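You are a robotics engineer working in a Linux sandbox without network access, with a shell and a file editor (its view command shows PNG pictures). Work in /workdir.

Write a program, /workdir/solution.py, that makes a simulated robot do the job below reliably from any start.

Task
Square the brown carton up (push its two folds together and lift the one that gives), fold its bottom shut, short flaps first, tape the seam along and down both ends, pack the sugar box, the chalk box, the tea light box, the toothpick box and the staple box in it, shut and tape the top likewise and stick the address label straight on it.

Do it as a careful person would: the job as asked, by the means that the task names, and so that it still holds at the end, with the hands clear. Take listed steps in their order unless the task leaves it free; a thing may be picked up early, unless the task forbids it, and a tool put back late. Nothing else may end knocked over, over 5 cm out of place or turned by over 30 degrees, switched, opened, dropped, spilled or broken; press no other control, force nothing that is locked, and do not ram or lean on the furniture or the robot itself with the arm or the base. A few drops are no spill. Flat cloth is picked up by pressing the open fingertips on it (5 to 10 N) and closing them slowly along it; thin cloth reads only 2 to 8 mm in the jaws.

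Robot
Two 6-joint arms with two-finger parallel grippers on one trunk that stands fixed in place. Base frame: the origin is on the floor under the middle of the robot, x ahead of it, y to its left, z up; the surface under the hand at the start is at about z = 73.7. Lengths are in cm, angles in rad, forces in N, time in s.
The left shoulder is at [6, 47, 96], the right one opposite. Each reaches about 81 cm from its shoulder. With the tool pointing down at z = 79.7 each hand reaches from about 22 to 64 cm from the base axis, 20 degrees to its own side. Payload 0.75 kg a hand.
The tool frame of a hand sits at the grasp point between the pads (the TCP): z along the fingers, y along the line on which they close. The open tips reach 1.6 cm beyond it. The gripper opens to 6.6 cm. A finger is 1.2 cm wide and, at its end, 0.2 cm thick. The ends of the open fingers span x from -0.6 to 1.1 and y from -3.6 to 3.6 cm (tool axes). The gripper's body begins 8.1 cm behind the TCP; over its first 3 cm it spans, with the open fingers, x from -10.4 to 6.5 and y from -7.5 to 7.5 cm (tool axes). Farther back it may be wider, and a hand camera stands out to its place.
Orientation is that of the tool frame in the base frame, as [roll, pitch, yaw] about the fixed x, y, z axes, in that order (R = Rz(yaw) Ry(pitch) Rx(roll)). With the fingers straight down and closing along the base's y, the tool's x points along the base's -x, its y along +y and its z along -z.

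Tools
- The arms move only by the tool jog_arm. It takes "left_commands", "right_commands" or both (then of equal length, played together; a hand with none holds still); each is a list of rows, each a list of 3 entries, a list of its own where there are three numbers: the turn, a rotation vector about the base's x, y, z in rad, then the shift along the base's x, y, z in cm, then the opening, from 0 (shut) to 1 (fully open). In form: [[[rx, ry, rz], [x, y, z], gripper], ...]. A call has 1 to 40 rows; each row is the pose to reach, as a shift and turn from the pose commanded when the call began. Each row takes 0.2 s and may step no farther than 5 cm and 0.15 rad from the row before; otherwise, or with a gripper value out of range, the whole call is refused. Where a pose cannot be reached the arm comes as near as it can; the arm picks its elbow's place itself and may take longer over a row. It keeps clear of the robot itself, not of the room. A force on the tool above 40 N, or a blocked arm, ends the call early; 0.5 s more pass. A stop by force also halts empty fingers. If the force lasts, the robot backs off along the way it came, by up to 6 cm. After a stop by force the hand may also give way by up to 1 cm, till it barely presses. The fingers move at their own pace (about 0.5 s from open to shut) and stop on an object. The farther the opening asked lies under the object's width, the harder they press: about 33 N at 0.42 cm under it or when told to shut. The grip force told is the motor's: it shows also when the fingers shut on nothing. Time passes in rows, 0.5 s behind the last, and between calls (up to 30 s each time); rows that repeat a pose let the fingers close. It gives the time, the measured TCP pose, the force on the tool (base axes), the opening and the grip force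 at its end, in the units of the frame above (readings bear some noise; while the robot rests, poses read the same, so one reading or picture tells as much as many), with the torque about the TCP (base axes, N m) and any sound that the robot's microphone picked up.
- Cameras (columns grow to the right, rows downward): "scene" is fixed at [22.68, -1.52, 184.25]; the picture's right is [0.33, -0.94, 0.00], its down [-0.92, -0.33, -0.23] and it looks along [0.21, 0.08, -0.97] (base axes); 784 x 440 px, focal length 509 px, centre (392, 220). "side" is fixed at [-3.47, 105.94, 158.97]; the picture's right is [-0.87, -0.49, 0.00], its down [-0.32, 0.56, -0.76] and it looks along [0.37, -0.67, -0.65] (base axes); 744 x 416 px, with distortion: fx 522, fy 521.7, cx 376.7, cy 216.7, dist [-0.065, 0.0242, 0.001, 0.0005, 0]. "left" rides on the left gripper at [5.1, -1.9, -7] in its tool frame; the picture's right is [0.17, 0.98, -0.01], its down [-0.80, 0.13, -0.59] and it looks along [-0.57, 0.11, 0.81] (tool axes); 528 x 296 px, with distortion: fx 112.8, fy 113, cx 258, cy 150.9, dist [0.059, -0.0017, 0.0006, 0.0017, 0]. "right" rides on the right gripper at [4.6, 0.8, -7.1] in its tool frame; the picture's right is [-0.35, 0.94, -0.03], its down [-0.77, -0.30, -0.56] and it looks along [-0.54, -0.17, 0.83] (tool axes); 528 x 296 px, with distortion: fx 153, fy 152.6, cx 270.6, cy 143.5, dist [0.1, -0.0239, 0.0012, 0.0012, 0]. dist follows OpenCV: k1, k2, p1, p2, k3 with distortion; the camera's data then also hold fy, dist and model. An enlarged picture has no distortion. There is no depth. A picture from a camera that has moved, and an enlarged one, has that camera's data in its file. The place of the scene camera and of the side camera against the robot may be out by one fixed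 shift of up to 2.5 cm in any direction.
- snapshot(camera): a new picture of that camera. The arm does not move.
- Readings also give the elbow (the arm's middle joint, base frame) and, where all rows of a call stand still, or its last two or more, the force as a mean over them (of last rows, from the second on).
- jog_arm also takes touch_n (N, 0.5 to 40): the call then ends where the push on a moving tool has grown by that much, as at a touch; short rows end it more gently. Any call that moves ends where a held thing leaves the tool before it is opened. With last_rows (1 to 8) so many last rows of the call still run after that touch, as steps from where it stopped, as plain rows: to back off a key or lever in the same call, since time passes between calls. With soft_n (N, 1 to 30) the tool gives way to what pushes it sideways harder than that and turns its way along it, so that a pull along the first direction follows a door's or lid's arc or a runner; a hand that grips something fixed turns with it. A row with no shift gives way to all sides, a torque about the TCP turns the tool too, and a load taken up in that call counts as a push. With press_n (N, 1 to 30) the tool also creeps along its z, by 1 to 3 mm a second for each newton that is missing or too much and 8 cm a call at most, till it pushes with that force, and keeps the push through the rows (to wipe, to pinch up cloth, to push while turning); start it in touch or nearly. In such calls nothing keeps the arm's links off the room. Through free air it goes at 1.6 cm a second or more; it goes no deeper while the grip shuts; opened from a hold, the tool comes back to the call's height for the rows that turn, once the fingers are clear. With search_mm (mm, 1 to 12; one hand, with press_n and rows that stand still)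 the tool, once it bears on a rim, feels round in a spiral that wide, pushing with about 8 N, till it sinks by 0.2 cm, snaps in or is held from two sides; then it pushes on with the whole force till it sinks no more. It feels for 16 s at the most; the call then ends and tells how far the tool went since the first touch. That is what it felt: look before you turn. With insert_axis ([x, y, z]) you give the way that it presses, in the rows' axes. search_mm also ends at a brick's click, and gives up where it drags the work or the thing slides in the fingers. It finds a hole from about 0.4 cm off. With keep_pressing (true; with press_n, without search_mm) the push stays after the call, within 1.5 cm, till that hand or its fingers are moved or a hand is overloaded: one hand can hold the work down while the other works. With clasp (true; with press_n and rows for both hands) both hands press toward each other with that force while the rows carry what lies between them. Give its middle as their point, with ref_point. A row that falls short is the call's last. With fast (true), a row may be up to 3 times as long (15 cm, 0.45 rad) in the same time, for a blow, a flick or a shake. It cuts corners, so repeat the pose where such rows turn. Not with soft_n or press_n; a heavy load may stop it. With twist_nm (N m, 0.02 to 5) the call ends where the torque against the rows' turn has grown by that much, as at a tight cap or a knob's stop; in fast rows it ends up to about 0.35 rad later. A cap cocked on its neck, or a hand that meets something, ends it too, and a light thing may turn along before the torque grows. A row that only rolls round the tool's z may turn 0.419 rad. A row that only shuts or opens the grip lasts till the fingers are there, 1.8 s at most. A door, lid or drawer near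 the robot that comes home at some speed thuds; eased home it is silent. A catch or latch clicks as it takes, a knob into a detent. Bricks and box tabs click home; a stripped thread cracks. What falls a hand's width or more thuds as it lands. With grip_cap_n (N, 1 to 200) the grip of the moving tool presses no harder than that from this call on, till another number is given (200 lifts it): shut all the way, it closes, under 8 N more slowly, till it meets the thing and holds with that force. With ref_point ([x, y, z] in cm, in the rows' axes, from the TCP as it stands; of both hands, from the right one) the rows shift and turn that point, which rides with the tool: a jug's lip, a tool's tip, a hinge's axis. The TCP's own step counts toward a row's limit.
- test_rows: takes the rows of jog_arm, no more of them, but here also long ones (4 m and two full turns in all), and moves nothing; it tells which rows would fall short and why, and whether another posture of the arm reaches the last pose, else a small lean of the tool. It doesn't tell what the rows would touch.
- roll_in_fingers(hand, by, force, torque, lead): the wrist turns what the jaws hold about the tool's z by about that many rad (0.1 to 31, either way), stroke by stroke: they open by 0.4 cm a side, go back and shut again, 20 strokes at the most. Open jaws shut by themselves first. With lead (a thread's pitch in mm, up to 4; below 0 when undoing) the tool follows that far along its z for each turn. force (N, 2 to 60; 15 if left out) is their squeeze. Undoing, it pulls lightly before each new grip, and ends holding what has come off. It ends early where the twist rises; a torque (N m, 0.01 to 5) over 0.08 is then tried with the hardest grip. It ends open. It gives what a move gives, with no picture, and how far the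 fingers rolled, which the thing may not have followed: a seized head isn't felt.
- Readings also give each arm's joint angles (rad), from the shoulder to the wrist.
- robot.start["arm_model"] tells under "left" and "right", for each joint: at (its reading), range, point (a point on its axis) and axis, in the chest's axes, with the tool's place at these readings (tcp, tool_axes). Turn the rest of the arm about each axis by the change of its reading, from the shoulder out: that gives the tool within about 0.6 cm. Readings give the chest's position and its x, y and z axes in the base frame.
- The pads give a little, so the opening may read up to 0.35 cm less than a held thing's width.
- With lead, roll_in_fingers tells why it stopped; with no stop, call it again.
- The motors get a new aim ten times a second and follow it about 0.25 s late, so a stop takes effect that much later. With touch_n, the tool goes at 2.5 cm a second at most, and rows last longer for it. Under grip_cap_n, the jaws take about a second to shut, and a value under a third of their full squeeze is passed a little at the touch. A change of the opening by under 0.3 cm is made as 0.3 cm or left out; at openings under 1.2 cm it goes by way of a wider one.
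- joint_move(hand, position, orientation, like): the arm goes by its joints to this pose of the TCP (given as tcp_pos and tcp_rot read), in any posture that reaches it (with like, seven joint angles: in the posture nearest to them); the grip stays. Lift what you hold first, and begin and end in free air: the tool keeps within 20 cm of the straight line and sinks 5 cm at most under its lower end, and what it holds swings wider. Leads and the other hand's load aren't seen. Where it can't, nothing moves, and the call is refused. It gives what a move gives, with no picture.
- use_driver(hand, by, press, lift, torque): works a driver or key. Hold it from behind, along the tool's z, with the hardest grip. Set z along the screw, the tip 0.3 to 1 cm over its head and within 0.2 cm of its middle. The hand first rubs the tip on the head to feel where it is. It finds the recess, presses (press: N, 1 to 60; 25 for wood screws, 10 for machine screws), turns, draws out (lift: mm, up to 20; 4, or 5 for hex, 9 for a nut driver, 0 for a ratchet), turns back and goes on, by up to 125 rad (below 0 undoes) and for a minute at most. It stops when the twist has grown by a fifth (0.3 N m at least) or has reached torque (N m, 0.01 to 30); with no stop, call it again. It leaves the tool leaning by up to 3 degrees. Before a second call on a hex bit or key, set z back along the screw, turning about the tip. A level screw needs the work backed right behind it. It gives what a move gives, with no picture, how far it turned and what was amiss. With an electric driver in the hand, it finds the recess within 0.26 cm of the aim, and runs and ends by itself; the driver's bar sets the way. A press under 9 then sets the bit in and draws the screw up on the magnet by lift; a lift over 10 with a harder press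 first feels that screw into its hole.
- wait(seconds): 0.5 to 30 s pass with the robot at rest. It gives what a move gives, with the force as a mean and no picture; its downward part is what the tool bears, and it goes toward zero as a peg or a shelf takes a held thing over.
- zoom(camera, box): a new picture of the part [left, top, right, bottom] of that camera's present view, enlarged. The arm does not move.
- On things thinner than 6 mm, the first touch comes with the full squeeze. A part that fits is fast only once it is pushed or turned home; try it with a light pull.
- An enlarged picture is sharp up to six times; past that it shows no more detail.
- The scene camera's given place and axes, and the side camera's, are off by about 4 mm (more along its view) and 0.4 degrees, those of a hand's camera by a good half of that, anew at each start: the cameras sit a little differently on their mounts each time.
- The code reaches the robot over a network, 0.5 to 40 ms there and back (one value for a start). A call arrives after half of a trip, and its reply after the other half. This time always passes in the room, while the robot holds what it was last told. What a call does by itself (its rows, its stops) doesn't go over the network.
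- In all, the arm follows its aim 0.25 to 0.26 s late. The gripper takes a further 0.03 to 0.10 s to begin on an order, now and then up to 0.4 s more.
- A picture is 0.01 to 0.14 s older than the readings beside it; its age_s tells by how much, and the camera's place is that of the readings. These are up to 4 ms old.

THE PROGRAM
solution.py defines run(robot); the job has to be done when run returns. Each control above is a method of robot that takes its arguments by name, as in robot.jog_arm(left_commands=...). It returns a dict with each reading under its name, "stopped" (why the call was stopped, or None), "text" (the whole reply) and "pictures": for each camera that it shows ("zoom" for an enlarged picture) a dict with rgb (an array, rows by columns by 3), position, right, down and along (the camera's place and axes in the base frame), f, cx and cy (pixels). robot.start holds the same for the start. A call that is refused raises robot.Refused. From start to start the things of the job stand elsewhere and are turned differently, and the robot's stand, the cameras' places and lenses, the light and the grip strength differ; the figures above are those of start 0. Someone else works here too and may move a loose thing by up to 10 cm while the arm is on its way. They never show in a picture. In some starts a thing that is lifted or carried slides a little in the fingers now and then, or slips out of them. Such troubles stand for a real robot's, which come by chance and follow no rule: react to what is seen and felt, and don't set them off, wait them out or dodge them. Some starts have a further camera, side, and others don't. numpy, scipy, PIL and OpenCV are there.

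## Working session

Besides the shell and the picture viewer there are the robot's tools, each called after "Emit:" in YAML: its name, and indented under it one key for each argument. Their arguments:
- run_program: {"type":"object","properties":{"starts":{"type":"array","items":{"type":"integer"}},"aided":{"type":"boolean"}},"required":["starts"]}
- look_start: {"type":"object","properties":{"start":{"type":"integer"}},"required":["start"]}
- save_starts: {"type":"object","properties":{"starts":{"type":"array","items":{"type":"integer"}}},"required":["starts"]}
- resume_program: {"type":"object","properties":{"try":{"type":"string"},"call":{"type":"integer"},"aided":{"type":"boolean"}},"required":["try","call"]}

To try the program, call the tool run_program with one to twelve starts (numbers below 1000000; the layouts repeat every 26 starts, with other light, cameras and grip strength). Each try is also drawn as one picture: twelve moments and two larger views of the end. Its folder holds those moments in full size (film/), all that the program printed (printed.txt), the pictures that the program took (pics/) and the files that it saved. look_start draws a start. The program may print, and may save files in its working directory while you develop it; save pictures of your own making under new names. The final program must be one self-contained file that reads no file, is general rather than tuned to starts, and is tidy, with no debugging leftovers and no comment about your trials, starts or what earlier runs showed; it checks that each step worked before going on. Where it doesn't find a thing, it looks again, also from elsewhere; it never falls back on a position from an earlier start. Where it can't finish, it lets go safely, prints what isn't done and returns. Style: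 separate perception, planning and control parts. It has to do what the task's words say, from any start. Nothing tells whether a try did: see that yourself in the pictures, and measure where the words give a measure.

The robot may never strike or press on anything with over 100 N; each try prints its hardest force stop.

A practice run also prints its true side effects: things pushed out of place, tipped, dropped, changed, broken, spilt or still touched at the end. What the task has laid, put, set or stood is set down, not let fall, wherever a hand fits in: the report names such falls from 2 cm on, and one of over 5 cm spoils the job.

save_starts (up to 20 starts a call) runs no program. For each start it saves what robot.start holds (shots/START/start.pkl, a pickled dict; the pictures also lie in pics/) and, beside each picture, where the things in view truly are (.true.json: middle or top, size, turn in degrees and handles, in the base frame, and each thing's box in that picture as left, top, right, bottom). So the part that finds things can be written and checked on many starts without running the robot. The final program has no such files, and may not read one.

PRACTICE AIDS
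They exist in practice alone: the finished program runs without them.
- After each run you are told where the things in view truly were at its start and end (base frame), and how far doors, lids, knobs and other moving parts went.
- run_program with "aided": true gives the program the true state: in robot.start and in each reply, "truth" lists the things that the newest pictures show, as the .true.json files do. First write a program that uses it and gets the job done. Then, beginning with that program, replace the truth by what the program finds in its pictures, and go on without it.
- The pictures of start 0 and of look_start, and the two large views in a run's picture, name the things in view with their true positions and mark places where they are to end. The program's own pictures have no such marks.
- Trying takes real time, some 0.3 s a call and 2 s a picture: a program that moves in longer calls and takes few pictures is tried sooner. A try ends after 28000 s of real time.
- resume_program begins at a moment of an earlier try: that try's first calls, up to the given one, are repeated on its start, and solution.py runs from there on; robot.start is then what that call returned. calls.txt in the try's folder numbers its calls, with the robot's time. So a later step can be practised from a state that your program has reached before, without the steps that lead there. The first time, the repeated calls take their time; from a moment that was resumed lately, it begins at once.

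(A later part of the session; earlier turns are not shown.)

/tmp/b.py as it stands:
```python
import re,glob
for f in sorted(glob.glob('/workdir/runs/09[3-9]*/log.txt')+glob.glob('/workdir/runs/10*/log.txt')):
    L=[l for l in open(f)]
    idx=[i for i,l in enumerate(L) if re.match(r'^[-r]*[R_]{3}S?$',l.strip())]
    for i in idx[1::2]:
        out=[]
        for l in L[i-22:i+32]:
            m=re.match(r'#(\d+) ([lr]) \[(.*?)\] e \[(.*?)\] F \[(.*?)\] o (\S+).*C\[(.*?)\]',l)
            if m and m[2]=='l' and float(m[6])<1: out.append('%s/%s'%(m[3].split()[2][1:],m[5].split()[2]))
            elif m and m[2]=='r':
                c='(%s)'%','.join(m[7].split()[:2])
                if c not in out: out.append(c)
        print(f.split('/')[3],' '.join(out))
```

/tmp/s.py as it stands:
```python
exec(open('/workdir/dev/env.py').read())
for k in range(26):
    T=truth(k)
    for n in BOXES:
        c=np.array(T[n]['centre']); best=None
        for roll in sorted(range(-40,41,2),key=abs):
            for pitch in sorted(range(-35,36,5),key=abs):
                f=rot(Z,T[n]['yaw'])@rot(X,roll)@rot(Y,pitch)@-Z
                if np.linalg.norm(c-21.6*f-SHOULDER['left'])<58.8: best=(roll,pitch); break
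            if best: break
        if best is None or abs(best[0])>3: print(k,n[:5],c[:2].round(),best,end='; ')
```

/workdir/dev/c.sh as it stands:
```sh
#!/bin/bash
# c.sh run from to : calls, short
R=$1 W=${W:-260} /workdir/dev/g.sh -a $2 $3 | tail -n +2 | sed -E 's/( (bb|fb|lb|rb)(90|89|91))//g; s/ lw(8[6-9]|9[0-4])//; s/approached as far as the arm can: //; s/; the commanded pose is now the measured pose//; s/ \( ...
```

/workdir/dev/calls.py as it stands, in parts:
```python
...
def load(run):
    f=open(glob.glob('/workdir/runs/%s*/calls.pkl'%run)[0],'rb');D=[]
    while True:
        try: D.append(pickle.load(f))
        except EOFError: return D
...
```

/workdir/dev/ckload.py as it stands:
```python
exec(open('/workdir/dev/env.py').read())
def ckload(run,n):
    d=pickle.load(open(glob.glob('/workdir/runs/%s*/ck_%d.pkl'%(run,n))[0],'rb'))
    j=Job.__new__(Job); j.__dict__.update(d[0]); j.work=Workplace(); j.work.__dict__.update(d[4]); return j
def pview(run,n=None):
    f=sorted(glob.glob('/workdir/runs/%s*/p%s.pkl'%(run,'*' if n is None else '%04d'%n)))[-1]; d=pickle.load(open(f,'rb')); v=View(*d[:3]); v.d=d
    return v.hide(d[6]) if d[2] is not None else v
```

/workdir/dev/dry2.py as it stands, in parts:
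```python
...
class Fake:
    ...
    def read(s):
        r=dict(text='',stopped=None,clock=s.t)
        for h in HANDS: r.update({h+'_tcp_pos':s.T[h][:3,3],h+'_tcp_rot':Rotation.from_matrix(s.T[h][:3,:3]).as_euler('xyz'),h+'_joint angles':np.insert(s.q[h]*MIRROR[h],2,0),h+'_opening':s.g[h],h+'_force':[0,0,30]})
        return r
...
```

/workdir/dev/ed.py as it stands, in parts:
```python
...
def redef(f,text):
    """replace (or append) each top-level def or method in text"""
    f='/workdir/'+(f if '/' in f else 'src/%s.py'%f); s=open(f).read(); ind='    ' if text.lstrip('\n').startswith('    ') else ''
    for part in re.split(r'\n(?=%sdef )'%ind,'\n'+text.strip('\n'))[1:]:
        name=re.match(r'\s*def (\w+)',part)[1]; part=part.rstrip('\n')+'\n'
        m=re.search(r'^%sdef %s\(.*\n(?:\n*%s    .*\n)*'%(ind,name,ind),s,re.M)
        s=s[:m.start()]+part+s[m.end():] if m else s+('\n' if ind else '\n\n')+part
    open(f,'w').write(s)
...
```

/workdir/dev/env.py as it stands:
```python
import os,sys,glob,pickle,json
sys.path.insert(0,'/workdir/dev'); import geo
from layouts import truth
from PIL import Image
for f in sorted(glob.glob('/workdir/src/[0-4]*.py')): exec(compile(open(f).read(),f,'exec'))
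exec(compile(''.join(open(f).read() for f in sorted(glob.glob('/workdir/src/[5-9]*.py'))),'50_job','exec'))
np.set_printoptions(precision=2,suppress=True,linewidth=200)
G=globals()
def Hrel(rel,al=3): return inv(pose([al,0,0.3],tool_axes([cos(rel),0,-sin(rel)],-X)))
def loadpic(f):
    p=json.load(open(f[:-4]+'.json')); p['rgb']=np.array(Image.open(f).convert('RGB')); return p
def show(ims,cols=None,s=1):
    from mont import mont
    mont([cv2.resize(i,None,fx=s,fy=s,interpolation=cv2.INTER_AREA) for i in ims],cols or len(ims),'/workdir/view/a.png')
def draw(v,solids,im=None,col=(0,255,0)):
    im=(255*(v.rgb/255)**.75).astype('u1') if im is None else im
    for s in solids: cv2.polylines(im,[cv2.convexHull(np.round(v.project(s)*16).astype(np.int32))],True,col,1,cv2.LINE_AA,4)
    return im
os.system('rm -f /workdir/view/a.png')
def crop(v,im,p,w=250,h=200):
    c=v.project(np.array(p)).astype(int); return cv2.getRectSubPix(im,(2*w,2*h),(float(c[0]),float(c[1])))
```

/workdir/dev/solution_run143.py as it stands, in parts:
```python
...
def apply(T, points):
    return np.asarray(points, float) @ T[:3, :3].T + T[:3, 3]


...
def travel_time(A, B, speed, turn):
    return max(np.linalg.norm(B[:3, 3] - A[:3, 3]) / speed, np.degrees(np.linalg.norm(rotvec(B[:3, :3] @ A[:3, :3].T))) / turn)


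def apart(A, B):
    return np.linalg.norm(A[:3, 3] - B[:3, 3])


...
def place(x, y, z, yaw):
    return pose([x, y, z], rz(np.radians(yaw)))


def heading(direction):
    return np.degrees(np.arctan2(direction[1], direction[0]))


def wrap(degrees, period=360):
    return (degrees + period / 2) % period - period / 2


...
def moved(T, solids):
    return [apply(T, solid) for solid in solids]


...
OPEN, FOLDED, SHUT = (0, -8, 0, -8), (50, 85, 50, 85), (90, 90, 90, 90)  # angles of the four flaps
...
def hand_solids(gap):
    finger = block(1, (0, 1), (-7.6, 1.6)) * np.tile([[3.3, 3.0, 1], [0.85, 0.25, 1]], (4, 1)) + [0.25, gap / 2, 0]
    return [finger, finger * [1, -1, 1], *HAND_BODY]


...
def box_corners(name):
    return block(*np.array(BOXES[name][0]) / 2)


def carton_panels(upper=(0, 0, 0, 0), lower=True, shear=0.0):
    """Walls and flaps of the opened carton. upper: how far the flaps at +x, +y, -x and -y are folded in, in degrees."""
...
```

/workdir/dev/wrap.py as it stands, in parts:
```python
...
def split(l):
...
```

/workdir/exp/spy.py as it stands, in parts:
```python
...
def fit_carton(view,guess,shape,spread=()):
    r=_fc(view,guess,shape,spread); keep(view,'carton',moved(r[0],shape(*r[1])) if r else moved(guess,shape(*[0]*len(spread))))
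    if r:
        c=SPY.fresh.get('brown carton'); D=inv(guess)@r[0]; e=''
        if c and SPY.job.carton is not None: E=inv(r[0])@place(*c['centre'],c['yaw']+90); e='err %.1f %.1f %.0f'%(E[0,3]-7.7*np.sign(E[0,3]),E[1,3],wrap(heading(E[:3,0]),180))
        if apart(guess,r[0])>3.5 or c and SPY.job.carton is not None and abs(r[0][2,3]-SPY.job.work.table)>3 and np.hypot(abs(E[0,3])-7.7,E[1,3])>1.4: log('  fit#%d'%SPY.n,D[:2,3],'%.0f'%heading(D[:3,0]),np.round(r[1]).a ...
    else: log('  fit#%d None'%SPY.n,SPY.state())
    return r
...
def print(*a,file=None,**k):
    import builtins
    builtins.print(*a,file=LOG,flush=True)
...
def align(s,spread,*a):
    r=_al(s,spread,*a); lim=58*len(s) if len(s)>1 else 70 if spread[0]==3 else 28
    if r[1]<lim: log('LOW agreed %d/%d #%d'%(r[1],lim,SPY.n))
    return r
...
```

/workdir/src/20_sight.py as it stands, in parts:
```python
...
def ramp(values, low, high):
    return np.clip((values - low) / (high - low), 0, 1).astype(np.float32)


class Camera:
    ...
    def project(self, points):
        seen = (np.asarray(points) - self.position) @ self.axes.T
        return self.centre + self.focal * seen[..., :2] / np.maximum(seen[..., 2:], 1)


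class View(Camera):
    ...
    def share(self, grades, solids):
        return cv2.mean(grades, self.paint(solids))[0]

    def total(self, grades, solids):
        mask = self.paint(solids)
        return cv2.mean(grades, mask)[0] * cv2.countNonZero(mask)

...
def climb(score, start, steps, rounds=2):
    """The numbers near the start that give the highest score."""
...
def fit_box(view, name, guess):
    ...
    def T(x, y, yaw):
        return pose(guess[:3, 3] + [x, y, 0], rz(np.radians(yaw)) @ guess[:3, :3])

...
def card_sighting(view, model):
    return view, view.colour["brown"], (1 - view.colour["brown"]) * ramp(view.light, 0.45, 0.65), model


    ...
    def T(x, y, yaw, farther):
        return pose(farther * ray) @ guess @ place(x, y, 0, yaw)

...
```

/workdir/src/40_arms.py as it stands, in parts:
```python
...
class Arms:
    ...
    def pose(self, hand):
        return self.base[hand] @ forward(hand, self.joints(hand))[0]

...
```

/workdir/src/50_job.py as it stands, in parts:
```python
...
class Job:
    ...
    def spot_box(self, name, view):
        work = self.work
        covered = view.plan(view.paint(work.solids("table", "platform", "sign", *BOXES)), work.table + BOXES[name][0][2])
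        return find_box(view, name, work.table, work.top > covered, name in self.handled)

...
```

```bash
cd /workdir && cat src/51_job_carton.py src/58_job_run.py
```

```text
    # Squaring the carton up

    def set_gun_aside(self):
        """Slides the tape gun away from the carton's fold and the bench or, where its way isn't free, lays it elsewhere."""
        work, room = self.work, [apply(self.flat, block(1.5, (-24, -17), (0, 10)))]
        if not self.slide_gun(spot for spot in gun_spots(work, work.gun, room)
                              if not crowds_bench(work, spot, 0.8) and fold_starts(self.flat, spot, 1.3)):
            self.move_gun(room + bench_room(work))

    def make_room(self):
        """Moves boxes and tape gun out of the way of the hands that will open the carton."""
        work = self.work
        for _ in range(14):
            room = needed_room(self.flat)
            crowding = [name for name, T in work.boxes.items() if distance(lattice([apply(T, box_corners(name))]), room) < 0]
            if crowding:
                self.set_box_aside(min(crowding, key=lambda name: np.linalg.norm(work.boxes[name][:3, 3] - SHOULDER["left"])),
                                   room)
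                continue
            if fold_starts(self.flat, work.gun) and not crowds_bench(work, work.gun):
                return
            self.set_gun_aside()
            self.survey()
        raise Halt("the things round the carton could not be moved aside")

    def fold_tip(self, hand):
        return apply(self.arms.pose(hand), FOLD_FINGER[hand])

    def touch_folds(self, heights):
        """Sets a fingertip of each hand against its fold, at a height over the table. Returns the hands' poses."""
        arms = self.arms
        for _ in range(3):
            self.persist(self.make_room, self.survey, 5)
            starts = fold_starts(self.flat, self.work.gun)
            beside = both(lambda hand: off_fold(hand, self.flat, starts[hand]))
            arms.gap.update(FOLD_GAP)
            self.travel(**both(lambda hand: [raised(beside[hand], 7), starts[hand], on_fold(hand, self.flat, starts[hand], 90)]))
            if self.flat_unmoved():
                break
        arms.move(**both(lambda hand: raised(beside[hand], 0.6)), speed=8, hold=1)
        table = {}
        for _ in range(8):
            if len(table) < 2:
                arms.move(**{hand: raised(arms.aim[hand], -0.35) for hand in HANDS if hand not in table})
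                table = {hand: self.fold_tip(hand)[2] for hand in HANDS if arms.force(hand)[2] > 7} | table
        check(len(table) == 2, "the fingertips did not find the table")
        for _ in range(18):
            low = both(lambda hand: table[hand] + heights[hand] - self.fold_tip(hand)[2])
            steps = {hand: np.sign(by) * np.clip(abs(by), 0.12, 0.3) for hand, by in low.items() if not -0.14 < by < 0.1}
            if steps:
                arms.move(**{hand: raised(arms.aim[hand], step) for hand, step in steps.items()}, speed=2)
        arms.drag = both(lambda _: np.zeros(6))
        arms.move(**both(lambda hand: starts[hand] @ inv(beside[hand]) @ arms.aim[hand]), speed=2)
        return both(lambda hand: at(self.fold_tip(hand), starts[hand][:3, :3], FOLD_FINGER[hand]))

    def push_folds(self, starts, steps):
        """Pushes the folds together; each step is an angle of the carton and a force. Returns how far apart they are."""
        left, right = (apply(starts[hand], FOLD_FINGER[hand]) * [1, 1, 0] for hand in HANDS)
        along, across, strongest = self.flat[:3, 0], unit(left - right), strongest_push(left, right)
        for angle, force in steps:
            self.arms.move(**both(lambda hand: on_fold(hand, self.flat, starts[hand], angle)), speed=3.5,
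                           push=both(lambda hand: -SIDE[hand] * min(force, strongest) * rot(along, -0.41 * angle) @ across))
        return np.linalg.norm(self.fold_tip("left") - self.fold_tip("right"))

    def open_carton(self, heights):
        """Pushes the folds together, touched at these heights over the table, and lifts the right one till the walls stand square."""
        starts = self.touch_folds(dict(zip(HANDS, heights)))
        width = self.push_folds(starts, [(2, 5)])
        check(width > 35.3, "a fingertip went over its fold")
        narrower = width - self.push_folds(starts, [(5, 20), (12, 18), (22, 14), (30, 6)])
        if not 0.5 < narrower < 2.4:
            self.push_folds(starts, [(5, 4)])
            raise Halt("the fold did not give")
        self.push_folds(starts, [(40, 5), (55, 4), (72, 4), (90, 3)])
        self.flat = pose(centring(self.flat)) @ self.flat

    def overbend(self):
        """Leans the opened carton over so far that it springs back square."""
        arms, flat, across = self.arms, self.flat, self.flat[:3, 1]
        arms.go("right", push=3 * across - 8 * Z)
        arms.bear("right", 10)
        top = on_upper_wall(flat)
        arms.go("left", [backed(arms.aim["left"], 6), pose(14 * across + 2.5 * Z) @ top, raised(top, 2.5), raised(top, 0.3)],
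                push=0 * Z)
        check(arms.bear("left", 11), "the carton did not open")
        arms.move(right=backed(arms.aim["right"], 6), push={"right": 0 * Z, "left": 2 * across - 4 * Z}, speed=6)
        leaning = [pose(fold_arc(flat, angle) - fold_arc(flat, 90)) @ arms.aim["left"] for angle in range(89, 135, 9)]
        arms.go("left", leaning, push=-4 * Z, speed=5)
        arms.call("wait", seconds=8)
        arms.go("left", leaning[::-1] + [raised(leaning[0], 3)], push=0 * Z, speed=6)
        self.see_tube(flat @ pose(8.5 * Y))

    # Turning and moving the carton

    def grip_flaps(self, paths):
        """Goes along the paths, shuts the fingers and checks that each hand has a flap."""
        self.arms.move(**paths, speed=7)
        self.arms.move(gap=dict.fromkeys(paths, 0), hold=4, grip_cap_n=200)
        check(all(0.08 < self.arms.opening(hand) < 0.9 for hand in paths), "a flap was missed")

    def upend(self):
        """Takes the lying carton by the two short flaps that face the robot and stands it up."""
        arms, middle, approach, turning = self.arms, self.work.bench("upending"), {}, {}
        for hand in HANDS:
            approach[hand], turning[hand] = upending(hand, self.tube, middle, self.foot)
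        arms.gap.update(both(lambda _: 6.0))
        self.travel(**both(lambda hand: approach[hand] + turning[hand]))
        self.grip_flaps(approach)
        arms.move(**turning, speed=7)
        self.expect_carton(lying(middle, self.foot, 90), OPEN)

    def turn_to_bench(self):
        """Lifts the upright carton by its short flaps and turns it to where both hands can work on it."""
        arms, upright, bench = self.arms, raised(self.carton, 0.5), self.bench
        holds = both(lambda hand: flap_grip(hand, -15, 5, 1))
        if apart(arms.aim["left"], upright) > 25:
            arms.gap.update(both(lambda _: 6.0))
            self.travel(**both(lambda hand: [raised(upright @ holds[hand], 6), bench @ holds[hand]]))
        for hand in HANDS:  # one at a time, since the carton may stand out over the table's edge
            arms.go(hand, gap=max(3.5, arms.gap[hand]), hold=3)
            self.grip_flaps({hand: upright @ holds[hand]})
        arms.move(**both(lambda hand: [raised(blend(upright, raised(bench, 0.5), share), up) @ holds[hand]
                                       for share, up in ((0, 1.5), (0.33, 1.5), (0.66, 1.5), (1, 1.5), (1, 0.2))]), speed=8)
        arms.move(gap=both(lambda _: 3), hold=3)
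        arms.move(**both(lambda hand: raised(bench @ holds[hand], 4.5)), speed=6)
        self.expect_carton(bench, OPEN)
        self.park()
        self.see_carton(OPEN)

    def stand_up(self, purpose):
        self.bench = self.work.bench(purpose, self.foot)
        self.persist(self.upend, lambda: self.see_tube(self.tube, self.foot > LID + 1))
        self.persist(self.turn_to_bench, lambda: self.see_carton(OPEN))

    def lay_down(self):
        """Lifts the carton between the fingertips, off its middle, so that it swings over, and lays it on a long wall."""
        arms, ground, goal = self.arms, raised(self.carton, -self.foot), pose([42, 0, self.work.table])

        def pivots(*steps):
            return both(lambda hand: [pivoting(hand, blend(ground, goal, share), x, z, out, pitch[hand])
                                      for share, x, z, out in steps])

        def clasp(share):
            return both(lambda hand: -3.5 * SIDE[hand] * blend(ground, goal, share)[:3, 1])

        pitch = both(lambda hand: pivoting_pitch(hand, ground))
        arms.gap.update(both(lambda _: 0.0))
        self.travel(**pivots((0, -5, 22, 3), (0, -5, 11, 0), (1, 0, 13, 0)))
        self.see_carton(SHUT)
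        ground = raised(self.carton, -self.foot)
        arms.move(**pivots((0, -5, 22, 3), (0, -5, 11, 2.5)))
        arms.settle(*HANDS)
        arms.move(**pivots((0, -5, 11, -0.4)), push=clasp(0), speed=3, hold=1)
        arms.move(**pivots((0, -4, 14, -0.4), (0, -2, 17, -0.4), (0, -2, 19, -0.4)), speed=4, hold=3)
        for share in (0.5, 1):
            arms.move(**pivots(*((s, 2 * s - 2, 19, -0.4) for s in (share - 0.25, share))), push=clasp(share), speed=6)
        arms.move(**pivots((1, 0, 12.9, -0.4)), speed=4, hold=1)
        arms.move(**pivots((1, 0, 12.9, 3)), push=both(lambda _: 0 * Z), speed=4)
        arms.move(**pivots((1, 0, 22, 4)))
        self.see_tube(goal @ pose(1.65 * X), False)
        self.foot = LID + BOARD / 2

    def slide_carton(self, goal, flaps):
        """Takes the carton between the fingertips and slides it to a place."""
        arms = self.arms
        paths = both(lambda hand: sliding(self.work, hand, self.carton, goal))
        arms.gap.update(both(lambda _: 0.0))
        self.travel(**paths)
        arms.move(**both(lambda hand: paths[hand][1]))
        for steps in ((2,), (3, 4, 5, 6), (7, 8, 9, 10)):
            along = blend(self.carton, goal, (np.mean(steps) - 2) / 8)[:3, 1]
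            arms.move(**both(lambda hand: [paths[hand][step] for step in steps]),
                      push=both(lambda hand: -4.5 * SIDE[hand] * along), speed=4)
        arms.move(**both(lambda hand: paths[hand][-2]), push=both(lambda _: 0 * Z), speed=4)
        arms.move(**both(lambda hand: paths[hand][-1]))
        self.expect_carton(goal, flaps)
        self.park()
        self.see_carton(flaps)

    def centre_carton(self, flaps):
        """Slides the carton back to the bench if it has strayed. Returns its pose."""
        if travel_time(self.carton, self.bench, 1.8, 4.5) > 1:
            self.slide_carton(self.bench, flaps)
        return self.carton

    def push_carton(self, goal):
        """Pushes the carton by its end wall, with the gun going along over it."""
        arms, shift = self.arms, goal @ inv(self.carton)
        arms.gap["left"] = FULL_OPENING
        self.travel(left=[self.carton @ wall_push(3, 12), self.carton @ wall_push(0), goal @ wall_push(0), lid_hold(goal, 0)])
        arms.go("left", [self.carton @ wall_push(1.5), self.carton @ wall_push(0)], speed=8)
        arms.move(**both(lambda hand: shift @ arms.aim[hand]), push={"left": -2 * goal[:3, 1]}, speed=4)
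        arms.go("left", goal @ wall_push(1.5), push=0 * Z)
        arms.go("left", goal @ wall_push(3, 12), gap=0)
        self.carton = goal
        self.see_carton(SHUT)

    # Folding the flaps

    def fold_short_flap(self, hand, other):
        """Folds a hand's short flap well past shut, so that it stays mostly down, while the other hand backs the far end wall."""
        arms, carton = self.arms, self.carton
        backing, inward = sliding(self.work, other, carton, carton, (3.2, 2))[:3], -SIDE[hand] * carton[:3, 1]

        def pushing(*angles, up=0.0):
            return [raised(carton @ short_flap_push(hand, angle), up) for angle in angles]

        self.travel(**{hand: pushing(-20, 135, up=4.5), other: backing})
        arms.move(**{hand: pushing(-20, -20), other: backing[1:]}, speed=8)
        for angles, force in (((-5, 10), 5), ((25, 40), 5), ((60, 80, 100), 1)):
            arms.move(**{hand: pushing(*angles)}, push={hand: force * inward - 3 * sin(angles[-1]) * Z, other: -force * inward},
                      speed=8)
        arms.move(**{hand: pushing(120, 135)}, push={hand: -1.5 * inward - 3 * Z, other: 0 * Z}, speed=8)
        check(arms.overshoot(hand)[2] < 1.2, "a short flap did not go down")
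        arms.call("wait", seconds=12)
        arms.go(hand, pushing(120, 90, 60), push=0 * Z, speed=8)
        arms.move(**{hand: pushing(40, up=2) + pushing(20, up=5), other: backing[1::-1]}, speed=8)

    def fold_short_flaps(self, splay):
        self.centre_carton((0, -8, -splay, -8))
        self.arms.gap.update(both(lambda _: 0.0))
        for hand, other, flaps in (("right", "left", (0, -8, -splay, 70)), ("left", "right", (0, 70, -splay, 70))):
            self.fold_short_flap(hand, other)
            self.park()
            check(self.see_carton(flaps)[2 - SIDE[hand]] > 35, "a short flap did not stay down")

    def fold_far_flap(self, far, span):
        """Takes the far long flap and folds it nearly shut. Till it covers the short flaps, the right hand holds them down."""
        arms, rest = self.arms, self.far_flap
        arms.gap.update(left=5.0, right=FULL_OPENING)
        self.travel(left=[far(rest, 8, 4), far(rest), far(45), far(80)])
        arms.go("left", far(rest, 4.5, 2.5 * cos(2 * rest)))
        self.grip_flaps({"left": far(rest)})
        if not rest:
            self.travel(right=[span(12), span(0)])
            arms.go("right", [span(8), span(0)], speed=6)
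            arms.go("left", [far(15), far(30), far(45)], speed=5)
            self.far_flap = 36
            arms.move([far(45), far(68)], [span(4), span(10)], speed=6)
        arms.go("left", [far(68), far(80)], speed=6)

    def fold_long_flaps(self, splay):
        """Folds the far long flap over the short ones, then the near one over all three."""
        arms, carton = self.arms, self.centre_carton((self.far_flap, 80, -splay, 80))

        def far(*how):
            return carton @ far_flap_grip(12 if splay else 0, *how)

        def near(angle, up=0.0):
            return raised(carton @ near_flap_push(angle), up)

        self.fold_far_flap(far, lambda up: carton @ spanning(-3.8 if splay else -0.8, up))
        self.expect_carton(carton, (80, 90, -splay, 90))
        self.travel(right=[near(-18 - splay, 5), near(0), near(90)])
        arms.go("right", near(-18 - splay))
        for angles in ((-splay, -splay / 2), (0, 20), (40, 55), (68, 80)):
            level = 6 * cos(angles[-1]) * carton[:3, 0]
            arms.move(right=[near(angle) for angle in angles], push={"right": level - 6 * sin(angles[-1]) * Z, "left": -level},
                      speed=5)
        arms.move(gap={"left": 1.5}, push={"right": -9 * Z, "left": 0 * Z}, hold=2)
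        arms.go("left", far(78, 4.5), speed=5)
        arms.go("right", [near(85), near(90, -0.4)], speed=3, push=-18 * Z)
        arms.go("left", pose(8 * Z + 4 * carton[:3, 0]) @ far(40, 10))
        arms.call("wait", seconds=12)
        arms.go("right", [near(90, 3), near(90, 9)], speed=5, push=0 * Z)
        self.expect_carton(carton, FOLDED)
        self.park()
        check(min(self.see_carton(FOLDED)[::2]) > 25, "a long flap did not stay down")

    def fold_flaps(self, splay):
        self.far_flap = 0
        self.persist(lambda: self.fold_short_flaps(splay), lambda: self.see_carton((0, 40, -splay, 40)))
        self.persist(lambda: self.fold_long_flaps(splay), lambda: self.see_carton((self.far_flap, 80, -splay / 2, 80)))

    def splay_near_flap(self):
        """Bends the near long flap outward, so that the left hand's camera bracket finds room over it."""
        arms, carton, lean = self.arms, self.carton, splaying_lean(self.carton)

        def on_flap(*how):
            return carton @ splaying(lean, *how)

        arms.gap.update(left=5.0, right=0.0)
        self.travel(left=[carton @ steadying(6), carton @ steadying()])
        self.grip_flaps({"left": carton @ steadying()})
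        self.travel(right=[on_flap(32, 7), on_flap(-95)])
        arms.go("right", on_flap(32), speed=8)
        for angles in ((0, -20, -40), (-60, -80, -98)):
            outward = -5 * cos(angles[-1]) * carton[:3, 0]
            arms.move(right=[on_flap(angle) for angle in angles], speed=5,
                      push={"right": outward + 5 * sin(angles[-1]) * Z, "left": -outward / 2 - 6 * Z})
        arms.call("wait", seconds=12)
        arms.go("right", [on_flap(-70), on_flap(-40), on_flap(-40, 8)], push=0 * Z, speed=6)
        arms.go("left", gap=4, push=0 * Z, hold=2)
        arms.go("left", carton @ steadying(6), speed=8)
        self.park()
        check(self.see_carton((0, 0, -SPLAY, 0))[2] < -40, "the near flap did not stay open")

    # The steps of the job, in their order

    def calibrate(self):
        """Learns where the hands truly are, and where the scene camera is, from views of the flat carton."""
        arms = self.arms
        self.survey()
        for hand in HANDS:
            found = first((found for found in map(self.measure_arm, [hand] * 3) if found),
                          f"the {hand} arm could not be measured")
            arms.zero[hand], arms.base[hand], arms.mount[hand] = found
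            arms.aim[hand] = arms.pose(hand)
        middle = pose(np.mean([SHOULDER[hand] - apply(arms.base[hand], SHOULDER[hand]) for hand in HANDS], axis=0))
        self.sight.correction, self.work.table = middle, self.work.table + middle[2, 3]
        for hand in HANDS:
            arms.base[hand], arms.aim[hand] = middle @ arms.base[hand], middle @ arms.aim[hand]
        self.survey()
        self.gun_home = self.work.gun

    def square_up(self):
        def attempt():
            self.open_carton(next(heights))
            self.overbend()

        heights = cycle(((0.24, 0.8), (0.38, 0.9), (0.3, 0.68)))
        self.persist(attempt, self.survey, 8)

    def shut_bottom(self):
        self.stand_up("folding the bottom")
        self.fold_flaps(0)

    def tape_bottom(self):
        self.tape(lambda: bench_room(self.work))

    def fill(self):
        self.persist(self.lay_down, lambda: self.see_carton(SHUT))
        self.stand_up("packing")
        self.persist(self.splay_near_flap, lambda: self.see_carton((0, 0, -SPLAY / 2, 0)))
        self.centre_carton((0, 0, -SPLAY, 0))
        self.pack()

    def shut_top(self):
        self.see_carton((0, 0, -SPLAY, 0))
        self.bench = self.work.bench("folding the top", self.foot)
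        self.fold_flaps(SPLAY)

    def tape_top(self):
        goal = self.work.bench("labelling", self.foot)
        self.tape(lambda: label_room(self.work, self.carton, goal))
        self.persist(lambda: self.slide_carton(goal, SHUT), lambda: self.see_carton(SHUT))

    def stick_label(self):
        hold = level = seen = None
        for _ in range(5):
            if hold is None:
                level = self.persist(self.peel_label)
            elif (seen := self.lay_label(hold)) is not None:
                break
            hold = self.show_label(level)
        check(seen is not None, "the label did not stay on the carton")
        check(abs(wrap(heading(seen[:3, 0]) - heading(self.carton[:3, 1]))) < 5, "the label does not lie straight")

    def return_gun(self):
        """Brings the gun back to where it was at the start, unless it lies there."""
        for _ in range(5):
            if travel_time(self.locate_gun() @ GUN_MIDDLE, self.gun_home @ GUN_MIDDLE, 2.5, 12) < 1:
                return
            self.persist(lambda: self.slide_gun([self.gun_home]) or self.free_gun() or self.move_gun(), self.locate_gun)
        raise Halt("the tape gun is not back in its place")

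    def tidy_up(self):
        if distance(apply(self.gun_home, lattice(GUN_BLOCKS, 2.5)), self.work.carton) < 4:
            aside = pose(6 * Y) @ self.carton
            self.persist(lambda: self.slide_carton(aside, SHUT), lambda: self.see_carton(SHUT))
        self.return_gun()


STEPS = {"find the things": Job.calibrate, "square the carton up": Job.square_up, "fold the bottom shut": Job.shut_bottom,
         "tape the bottom": Job.tape_bottom, "pack the boxes": Job.fill, "fold the top shut": Job.shut_top,
         "tape the top": Job.tape_top, "stick the label on": Job.stick_label, "put the tape gun back": Job.tidy_up}


def run(robot):
    job, undone = Job(robot), list(STEPS)
    try:
        while undone:
            STEPS[undone[0]](job)
            undone.pop(0)
        print("The carton is packed, taped and labelled.")
    except Halt as failure:
        job.let_go()
        if job.gun_home is not None:
            with suppress(Halt):
                job.return_gun()
                undone.pop()
        print(f"Stopped: {failure}. Not done: {', '.join(undone) or 'nothing'}.")
```

```bash
cd /workdir && cat > dev/cartonfit.py <<'E'
exec(open('/workdir/dev/ckload.py').read())
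fs=sorted(f for r in sys.argv[2:] for f in glob.glob('/workdir/runs/%s_*/v*_carton.png'%r))[int(sys.argv[1])::2]
SH=[OPEN,(0,-8,0,70),(0,70,0,70),(0,0,-58,0),(0,-8,-58,70),(0,70,-58,70),FOLDED,SHUT]
rng=np.random.default_rng(0); out=[]
for f in fs:
    run,n=f.split('/')[-2],int(f.split('/')[-1][1:5])
    try: v=pview(run,n)
    except Exception: continue
    c=v.d[4].get('brown carton')
    if not c or abs(c['tilt']-90)>3: continue
    tab=np.median([t['foot_top_z'][0] for k,t in v.d[3].items() if k in('label feeder',)])
    low=c['centre'][2]-tab>9; g0=(2*v.colour['brown']-1)*v.open
    Ks=[place(*c['centre'],c['yaw']+90)@pose(s*7.7*X)@place(0,0,0,a) for s in(1,-1) for a in(0,180)]
    Ks=[K for K in Ks if abs(wrap(heading(K[:3,0])-30))<90]
    K,fl=max(product(Ks,SH),key=lambda a:v.total(g0,moved(a[0],carton_panels(a[1],low))))
    S=moved(K,carton_panels(fl,low))
    out.append((run,n,K,fl,low,v.share(v.colour['amber'],S),v.share(v.colour['amber']*ramp(v.light,.6,.8),S),v.share(v.colour['brown'],S)))
pickle.dump(out,open('/workdir/dev/cf%s.pkl'%sys.argv[1],'wb'))
E
(python3 dev/cartonfit.py 0 138 139 140 141 142 144 145 146 147 148 & python3 dev/cartonfit.py 1 138 139 140 141 142 144 145 146 147 148; wait); python3 - <<'E'
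import pickle,numpy as np
o=pickle.load(open('/workdir/dev/cf0.pkl','rb'))+pickle.load(open('/workdir/dev/cf1.pkl','rb'))
print(len(o),len({x[0] for x in o}))
for k in(5,6):
    print(np.percentile([x[k] for x in o],[50,90,99,100]).round(2))
    seen=set()
    for x in sorted(o,key=lambda x:-x[k]):
        if x[0] not in seen and len(seen)<6: seen.add(x[0]); print(x[0],x[1],x[3],x[4],np.round(x[5:],2))
E
```

```text
1606 54
[0.04 0.28 0.39 0.48]
141_start1011 650 (90, 90, 90, 90) False [0.48 0.47 0.96]
141_start1018 673 (90, 90, 90, 90) False [0.44 0.43 0.98]
141_start1013 693 (90, 90, 90, 90) False [0.42 0.42 0.96]
138_start48 616 (90, 90, 90, 90) False [0.39 0.39 0.98]
148_start1034 138 (0, -8, 0, -8) True [0.39 0.01 0.71]
138_start36 614 (90, 90, 90, 90) False [0.37 0.37 0.94]
[0.02 0.28 0.38 0.47]
141_start1011 650 (90, 90, 90, 90) False [0.48 0.47 0.96]
141_start1018 673 (90, 90, 90, 90) False [0.44 0.43 0.98]
141_start1013 693 (90, 90, 90, 90) False [0.42 0.42 0.96]
138_start48 616 (90, 90, 90, 90) False [0.39 0.39 0.98]
138_start36 614 (90, 90, 90, 90) False [0.37 0.37 0.94]
139_start43 589 (90, 90, 90, 90) False [0.32 0.32 0.98]
```

```bash
cd /workdir && cat > /tmp/a.py <<'E'
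exec(open('/workdir/dev/ckload.py').read())
o=pickle.load(open('/workdir/dev/cf0.pkl','rb'))+pickle.load(open('/workdir/dev/cf1.pkl','rb'))
print(np.percentile([x[7] for x in o],[0,1,5,20,50]).round(2), np.percentile([x[5]-x[6] for x in o],[50,80,90,99,100]).round(2))
def pick(key,n):
    seen={}; r=[]
    for x in sorted(o,key=key):
        if seen.setdefault(x[0],0)<3 and len(r)<n: seen[x[0]]+=1; r.append(x)
    return r
sel=pick(lambda x:x[6]-x[5],30)+pick(lambda x:x[7],18)+pick(lambda x:-x[6],12)
def fitc(view,guess,shape,spread,mode):
    am=view.colour['amber']*(ramp(view.light,.6,.8) if mode else 1)
    br=view.colour['brown']
    rest, grades = [0] * len(spread), (2 * br - am - 1) * view.open
    solids = shape(*rest)
    x, y, yaw = climb(lambda x, y, yaw: view.total(grades, moved(guess @ place(x, y, 0, yaw), solids)), [0, 0, 0], [3, 3, 8], 1)
    rough = guess @ place(x, y, 0, yaw)
    sighting = card_sighting(view, lambda x, y, yaw, *more: moved(rough @ place(x, y, 0, yaw), shape(*more)))
    (x, y, yaw, *more), agreed = align([sighting], [2, 2, 6, *spread])
    return rough, rough @ place(x, y, 0, yaw), agreed
rng=np.random.default_rng(1)
for x in sel[int(sys.argv[1])::2]:
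    run,n,K,fl,low=x[:5]; v=pview(run,n); g=K@place(*rng.normal(0,.7,2),0,rng.normal(0,2))
    r=[fitc(v,g,lambda shear,*m:carton_panels(np.add(fl,m),low,shear),[4]+[25]*4,m) for m in(0,1)]
    if max(apart(a[k],K) for a in r for k in(0,1))>1.2: print(run,n,fl,np.round(x[5:],2),*['| %.1f %.1f %d'%(apart(a,K),apart(b,K),c) for a,b,c in r])
E
python3 /tmp/a.py 0 > /tmp/o0 & python3 /tmp/a.py 1 > /tmp/o1; wait; cat /tmp/o0; tail -n +2 /tmp/o1
```

```text
[0.5  0.59 0.69 0.84 0.92] [0.01 0.02 0.03 0.12 0.38]
141_start1011 335 (90, 90, 90, 90) [0.19 0.02 0.98] | 1.6 0.8 43 | 0.6 0.2 54
141_start1013 345 (90, 90, 90, 90) [0.14 0.02 0.97] | 0.7 0.7 62 | 1.3 0.7 62
139_start67 358 (90, 90, 90, 90) [0.09 0.01 0.98] | 1.1 0.3 48 | 2.0 1.5 40
138_start48 303 (90, 90, 90, 90) [0.09 0.02 0.99] | 1.8 0.4 60 | 0.7 0.4 60
138_start92 476 (90, 90, 90, 90) [0.09 0.03 0.96] | 2.3 0.8 45 | 2.2 2.3 44
139_start92 352 (90, 90, 90, 90) [0.09 0.03 0.96] | 2.1 2.4 43 | 2.1 2.4 43
141_start1013 276 (90, 90, 90, 90) [0.22 0.19 0.57] | 1.3 1.1 29 | 1.3 1.1 28
148_start1034 315 (90, 90, 90, 90) [0.16 0.   0.89] | 0.8 1.7 37 | 1.7 1.7 35
138_start92 410 (90, 90, 90, 90) [0.22 0.19 0.57] | 1.2 1.1 76 | 1.2 1.1 76
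```

```bash
cd /workdir && python3 - <<'E'
s=open('/tmp/a.py').read()
s=s.replace("run,n,K,fl,low=x[:5]; v=pview(run,n);","""run,n,K,fl,low=x[:5]; v=pview(run,n)
    cks=sorted(int(f.split('ck_')[1][:-4]) for f in glob.glob('/workdir/runs/%s/ck_*.pkl'%run)); st=sum(c<n for c in cks)
    if st==4 and not low: fl=max((OPEN,(0,0,-58,0)),key=lambda f:v.total(2*v.colour['brown']-1,moved(K,carton_panels(f,low))))
    elif not(st==2 and fl==OPEN): continue
   """)
open('/tmp/a.py','w').write(s)
E
python3 /tmp/a.py 0 > /tmp/o0 & python3 /tmp/a.py 1 > /tmp/o1; wait; cat /tmp/o0; tail -n +2 /tmp/o1
```

```text
[0.5  0.59 0.69 0.84 0.92] [0.01 0.02 0.03 0.12 0.38]
```

```bash
cd /workdir && python3 - <<'E'
s=open('/tmp/a.py').read()
s=s[:s.index('for x in sel[')]+'''
for x in o:
    if x[0]=='148_start1034' and x[1] in(138,301,308):
        run,n,K,fl,low=x[:5]; v=pview(run,n); fl=OPEN
        for i in range(4):
            g=K@place(*rng.normal(0,.5,2),0,rng.normal(0,2))
            r=[fitc(v,g,lambda shear,*m:carton_panels(np.add(fl,m),low,shear),[4]+[25]*4,m) for m in(0,1)]
            print(run,n,np.round(x[5:],2),*['| %.1f %.1f %d'%(apart(a,K),apart(b,K),c) for a,b,c in r])
'''
open('/tmp/b.py','w').write(s)
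E
python3 /tmp/b.py
```

```text
[0.5  0.59 0.69 0.84 0.92] [0.01 0.02 0.03 0.12 0.38]
148_start1034 138 [0.39 0.01 0.71] | 0.9 0.9 124 | 0.9 0.9 124
148_start1034 138 [0.39 0.01 0.71] | 0.9 0.9 123 | 0.9 0.9 123
148_start1034 138 [0.39 0.01 0.71] | 0.9 0.9 123 | 0.9 0.9 119
148_start1034 138 [0.39 0.01 0.71] | 0.9 0.9 122 | 0.9 0.9 123
148_start1034 301 [0.15 0.   0.89] | 3.8 4.3 32 | 0.9 1.0 83
148_start1034 301 [0.15 0.   0.89] | 3.9 4.3 30 | 0.9 1.0 82
148_start1034 301 [0.15 0.   0.89] | 4.0 2.9 43 | 0.8 0.9 83
148_start1034 301 [0.15 0.   0.89] | 0.4 0.7 77 | 0.9 1.0 81
148_start1034 308 [0.16 0.   0.89] | 0.9 0.9 82 | 0.8 1.0 83
148_start1034 308 [0.16 0.   0.89] | 3.6 2.2 32 | 0.8 0.9 81
148_start1034 308 [0.16 0.   0.89] | 3.6 2.1 33 | 0.8 1.0 83
148_start1034 308 [0.16 0.   0.89] | 3.8 2.5 32 | 0.9 0.9 81
```

```bash
cd /workdir && cat dev/ed.py | head -30; python3 - <<'E'
exec(open('/workdir/dev/ed.py').read())
redef('20_sight','''def fit_carton(view, guess, shape, spread=()):
    """The pose of the opened carton near a guess, and the further numbers that its shape takes. None if it isn't there."""
    def outlined(start):
        sighting = card_sighting(view, lambda x, y, yaw, *more: moved(start @ place(x, y, 0, yaw), shape(*more)))
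        (x, y, yaw, *more), agreed = align([sighting], [2, 2, 6, *spread])
        return agreed, start @ place(x, y, 0, yaw), more

    tape = view.colour["amber"] * ramp(view.light, 0.6, 0.8)  # shaded card is as deep in colour, but darker
    solids, grades = shape(*[0] * len(spread)), (2 * view.colour["brown"] - tape - 1) * view.open
    x, y, yaw = climb(lambda x, y, yaw: view.total(grades, moved(guess @ place(x, y, 0, yaw), solids)), [0, 0, 0], [3, 3, 8], 1)
    rough = guess @ place(x, y, 0, yaw)
    agreed, found, more = max(map(outlined, [rough, guess] if apart(rough, guess) > 1.2 else [rough]), key=lambda fit: fit[0])
    enough = 12 if travel_time(found, guess, 1.5, 4) < 1 else 25
    card = (view.colour["brown"] - 4 * view.colour["table"] * (1 - view.colour["brown"])) * view.open
    return (found, more) if agreed > enough and view.total(card, moved(found, shape(*more))) > 0 else None
''')
E
dev/c.sh 148_start1033 383 425 | cut -c1-150 | sed 's/| C.*//' ; sed -n '/^def box_grasps/,/^def free_spot/p' src/30_plan.py
```

```text
import re
def sub(f,*pairs):
    f='/workdir/'+(f if '/' in f else 'src/%s.py'%f); s=open(f).read()
    for a,b in pairs:
        assert a in s,a
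        s=s.replace(a,b)
    open(f,'w').write(s)
def redef(f,text):
    """replace (or append) each top-level def or method in text"""
    f='/workdir/'+(f if '/' in f else 'src/%s.py'%f); s=open(f).read(); ind='    ' if text.lstrip('\n').startswith('    ') else ''
    for part in re.split(r'\n(?=%sdef )'%ind,'\n'+text.strip('\n'))[1:]:
        name=re.match(r'\s*def (\w+)',part)[1]; part=part.rstrip('\n')+'\n'
        m=re.search(r'^%sdef %s\(.*\n(?:\n*%s    .*\n)*'%(ind,name,ind),s,re.M)
        s=s[:m.start()]+part+s[m.end():] if m else s+('\n' if ind else '\n\n')+part
    open(f,'w').write(s)
def undef(f,*names):
    f='/workdir/'+(f if '/' in f else 'src/%s.py'%f); s=open(f).read()
    for name in names:
        m=re.search(r'\n+^( *)def %s\(.*\n(?:\n*\1    .*\n)*'%name,s,re.M); s=s[:m.start()]+'\n'+s[m.end():]
    open(f,'w').write(s)
#383 l [24.3 47.1 82.8] e [-.1 0 -.1] F [-2 0 1] o 6.6 
#385 l [24.2 43.5 82.3] e [-.1 -.1 .1] F [-2 1 0] o 6.6 
#387 l [24.6 46.1 82.8] e [0 -.1 0] F [4 -1 -2] o 6.6 
#389 l [23.9 44.3 82.2] e [-.2 0 0] F [-4 1 0] o 6.6 
#391 l [23.1 45.6 77.5] e [.1 -.1 .1] F [1 0 2] o 6.6 
#392 l [22.9 45.7 76.6] e [.1 -.2 .1] F [0 -2 2] o 6.6 
#394 l [24.1 44.4 82.1] e [0 0 -.1] F [-1 0 -4] o 6.6 
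LOW relook tea light box #394
#395 l [24.6 46.3 82.8] e [0 -0 0] F [4 0 -2] o 6.6 
Trying again: the tea light box cannot be gripped where it lies now.
#397 l [24.6 46.3 82.7] e [0 -0 -.1] F [3 1 -1] o 6.6 r [9.8 -76 105.7] e [-.1 0 -.1] F [1 -4 3] o .0 
#398 l [24.6 46.3 82.7] e [0 -0 -.1] F [4 -1 -2] o 6.6 
#399 l [24.9 45.7 89.6] e [-.1 -.1 -.2] F [0 0 -3] o 6.6 
#400 l [9.9 75.9 105.9] e [-.1 -.1 -.1] F [-1 -4 -4] o 6.6 
#406 l [24.3 47.1 83.1] e [-.1 0 .2] F [2 1 1] o 6.6 
#407 l [24.5 47.1 83] e [.1 -.1 .1] F [0 0 2] o 6.6 
#409 l [24.3 43.6 82.2] e [-.1 0 0] F [-4 0 -1] o 6.6 
#411 l [24.7 46.1 82.2] e [-.1 -.2 .1] F [3 -1 -1] o 6.6 
#412 l [24.7 46.3 82.2] e [0 .1 .1] F [2 0 -1] o 6.6 
#414 l [24.1 44.4 82.2] e [-.1 0 0] F [-3 1 1] o 6.6 
#416 l [23 45.7 77.5] e [0 -.1 .1] F [2 -1 3] o 6.6 
#417 l [22.8 45.9 76.6] e [0 -.1 .1] F [2 0 3] o 6.6 
#419 l [24.1 44.4 82.1] e [-.1 0 -.1] F [0 0 -4] o 6.6 
LOW relook tea light box #419
#420 l [24.7 46.4 82.8] e [0 0 0] F [4 0 -1] o 6.6 
#422 l [23.9 44.2 82.2] e [-.1 0 0] F [-4 2 0] o 6.6 
#424 l [24.4 46.2 82.8] e [-.1 0 -0] F [4 -1 -1] o 6.6 
Trying again: the tea light box cannot be gripped where it lies now.
def box_grasps(work, name, pitches, along=0.0):
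    """The ways, best first, in which the left hand can take a box: the tool's pose, and that in the held box's frame."""
    box, (_, width, height) = work.boxes[name], BOXES[name][0]
    rolls = (0, 7, -7) if np.linalg.norm((box[:3, 3] - SHOULDER["left"])[:2]) > 58 else (0, 7, -7, 14, -14, 20, -20)
    for roll, pitch, depth in product(rolls, pitches, (2.1, 1.4)):
        if (3.3 + width / 2) * abs(sin(roll)) < height - 1.3:
            poses = [box @ place(0, 0, 0, flip) @ box_grip(name, along, depth, pitch, roll) for flip in (0, 180)]
            for T in sorted(poses, key=lambda T: T[:3, 0] @ (T[:3, 3] - SHOULDER["left"])):
                path = [backed(T, 6), T, raised(T, 5)]
                if reachable("left", path) and clearance(path[:2], FULL_OPENING, work.solids(name)) > 0.3 \
                        and clearance(path, FULL_OPENING, [PLATFORM]) > 1.3:
                    yield T, box_grip(name, along, depth, pitch)


def needed_room(flat):
    """Where the carton and the hands on it need the table free."""
    return [apply(flat, block((-6, 6), (17, 29.5), (0, 10))), apply(pose(flat[2, 3] * Z), block((18, 55), (-20, 17), (0, 10)))]


def free_spot(work, name, hold, room):
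```

```bash
cd /workdir && cat > /tmp/a.py <<'E'
exec(open('/workdir/dev/ckload.py').read())
ims=[]; name='tea light box'
for n in (384,386,388,390,393,396):
    v=pview('148_start1033',n); t=v.d[3][name]; T=place(*t['centre'],t['yaw'])
    f=fit_box(v,name,T)
    j=ckload('148_start1033',280); j.work.carton=[]
    g=j.spot_box(name,v)
    print(n,t['centre'],t['yaw'],*[None if F is None else ((F[:3,3]-T[:3,3]),round(wrap(heading(F[:3,0])-t['yaw'],180))) for F in(f,g)])
    im=draw(v,[apply(T,box_corners(name))])
    if g is not None: draw(v,[apply(g,box_corners(name))],im,(255,0,255))
    ims.append(im)
show(ims,3,.85)
E
python3 /tmp/a.py
```

```text
384 [24.8, 46.2, 76.6] -142.0 (array([-0.83,  0.52,  0.  ]), 3) (array([-2.23, -1.43, -0.04]), 18)
386 [24.8, 46.2, 76.6] -142.0 (array([-0.44,  0.61,  0.  ]), 2) (array([-0.57,  0.63, -0.04]), -1)
388 [24.8, 46.2, 76.6] -142.0 (array([-1.85, -0.19,  0.  ]), 2) (array([-2.02, -0.29, -0.04]), 2)
390 [24.8, 46.2, 76.6] -142.0 (array([-0.54,  0.76,  0.  ]), 0) (array([-0.6 ,  0.74, -0.04]), 0)
393 [24.8, 46.2, 76.6] -142.0 None None
396 [24.8, 46.2, 76.6] -142.0 (array([-0.65,  0.76,  0.  ]), 1) (array([-2.52, -1.63, -0.04]), 21)
```

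View /workdir/view/a.png

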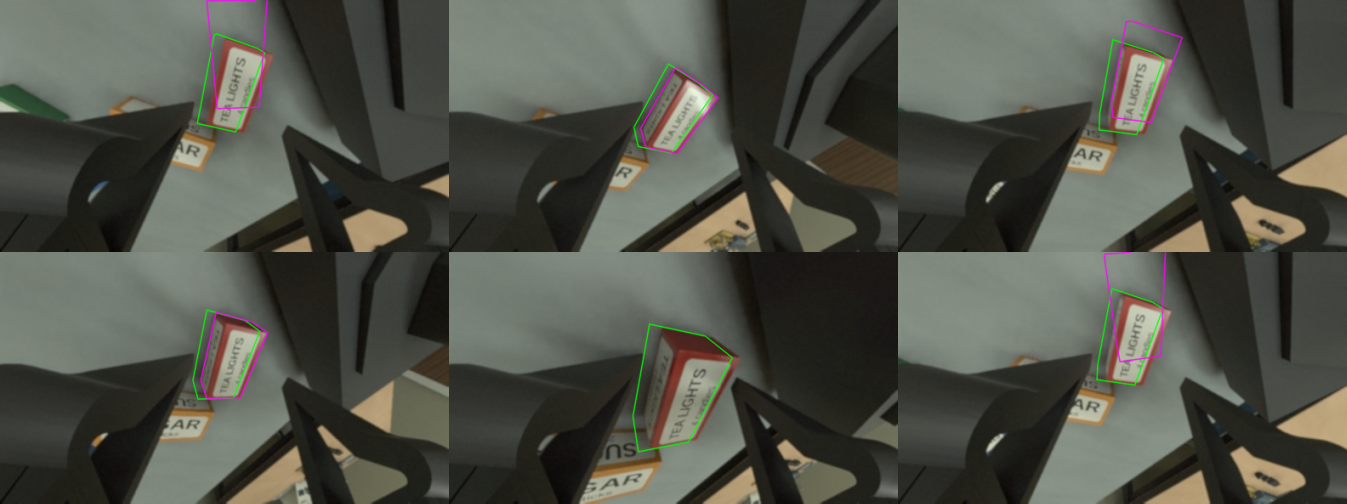

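```bash
cd /workdir && cat > /tmp/a.py <<'E'
exec(open('/workdir/dev/ckload.py').read())
ims=[]; name='tea light box'
for n in (384,388,393):
    v=pview('148_start1033',n); print(n,v.grey,v.rgb[40,170])
    im=draw(v,[])
    P=np.array([[x,y,74.] for x in range(28,70) for y in range(-55,55)]); P=P[(P-v.position)@v.axes[2]>1]; P=P[np.linalg.norm(P-v.position,axis=1)<15+2*(v.position[2]-74)]
    for c in v.project(P).round().astype(int): cv2.circle(im,tuple(map(int,c)),1,(255,0,0),-1)
    draw(v,moved(v.d[7]['left'],hand_solids(6.6)[:2]),im)
    ims.append(im)
for n in (384,388,393):
    v=pview('148_start1033',n); ims.append((np.dstack([v.tinge['red'],v.colour['white'],v.colour['dark']])*255).astype('u1'))
show(ims,3,.8)
E
python3 /tmp/a.py; cat dev/handbox.py
```

```text
384 [40.73 43.04 38.46] [ 94.65 104.21  93.38]
388 [36.64 38.11 34.59] [101.04 110.65  99.24]
393 [34.14 34.91 31.53] [90.78 99.15 90.1 ]
# evaluates the hand camera's box sightings on saved pictures
exec(open('/workdir/dev/ckload.py').read())
_s=search; M=[]
def search(*a): r=_s(*a); M.append(r[0]); return r
E=[]
for d in sorted(sum((glob.glob('/workdir/runs/%s_*'%r) for r in sys.argv[1:]),[])):
    run=d.split('/')[-1]; cks=sorted(int(f.split('_')[-1][:-4]) for f in glob.glob(d+'/ck_*.pkl'))
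    if not cks: continue
    j=ckload(run,cks[0]); j.work.carton=[]; j.work.gun=None
    for f in sorted(glob.glob(d+'/p0*.pkl')):
        n=int(f[-8:-4])
        if n<cks[0] or os.path.getsize(f)>7e5: continue
        D=pickle.load(open(f,'rb'))
        if D[2] is not None: continue
        tip=apply(D[7]['left'],[0,0,6]); near=[k for k in BOXES if k in D[3] and np.linalg.norm(D[3][k]['centre']-tip)<3.5]
        if not near: continue
        v=View(*D[:3]); t=D[3][near[0]]; M.clear(); b=j.spot_box(near[0],v); g=place(*tip[:2],t['centre'][2]+.3,t['yaw']+3); c=fit_box(v,near[0],g)
        E.append((M[0],run,n,near[0],None if b is None else round(np.linalg.norm(b[:2,3]-t['centre'][:2]),1),None if c is None or b is None else round(np.linalg.norm(c[:2,3]-b[:2,3]),1)))
print(len(E)); print(*['%.2f %s %s %s %s %s'%e for e in sorted(E)[:10]],sep='\n'); print([e[1:] for e in E if e[5] is None or e[5]>.8 or e[4]>2.2])
```

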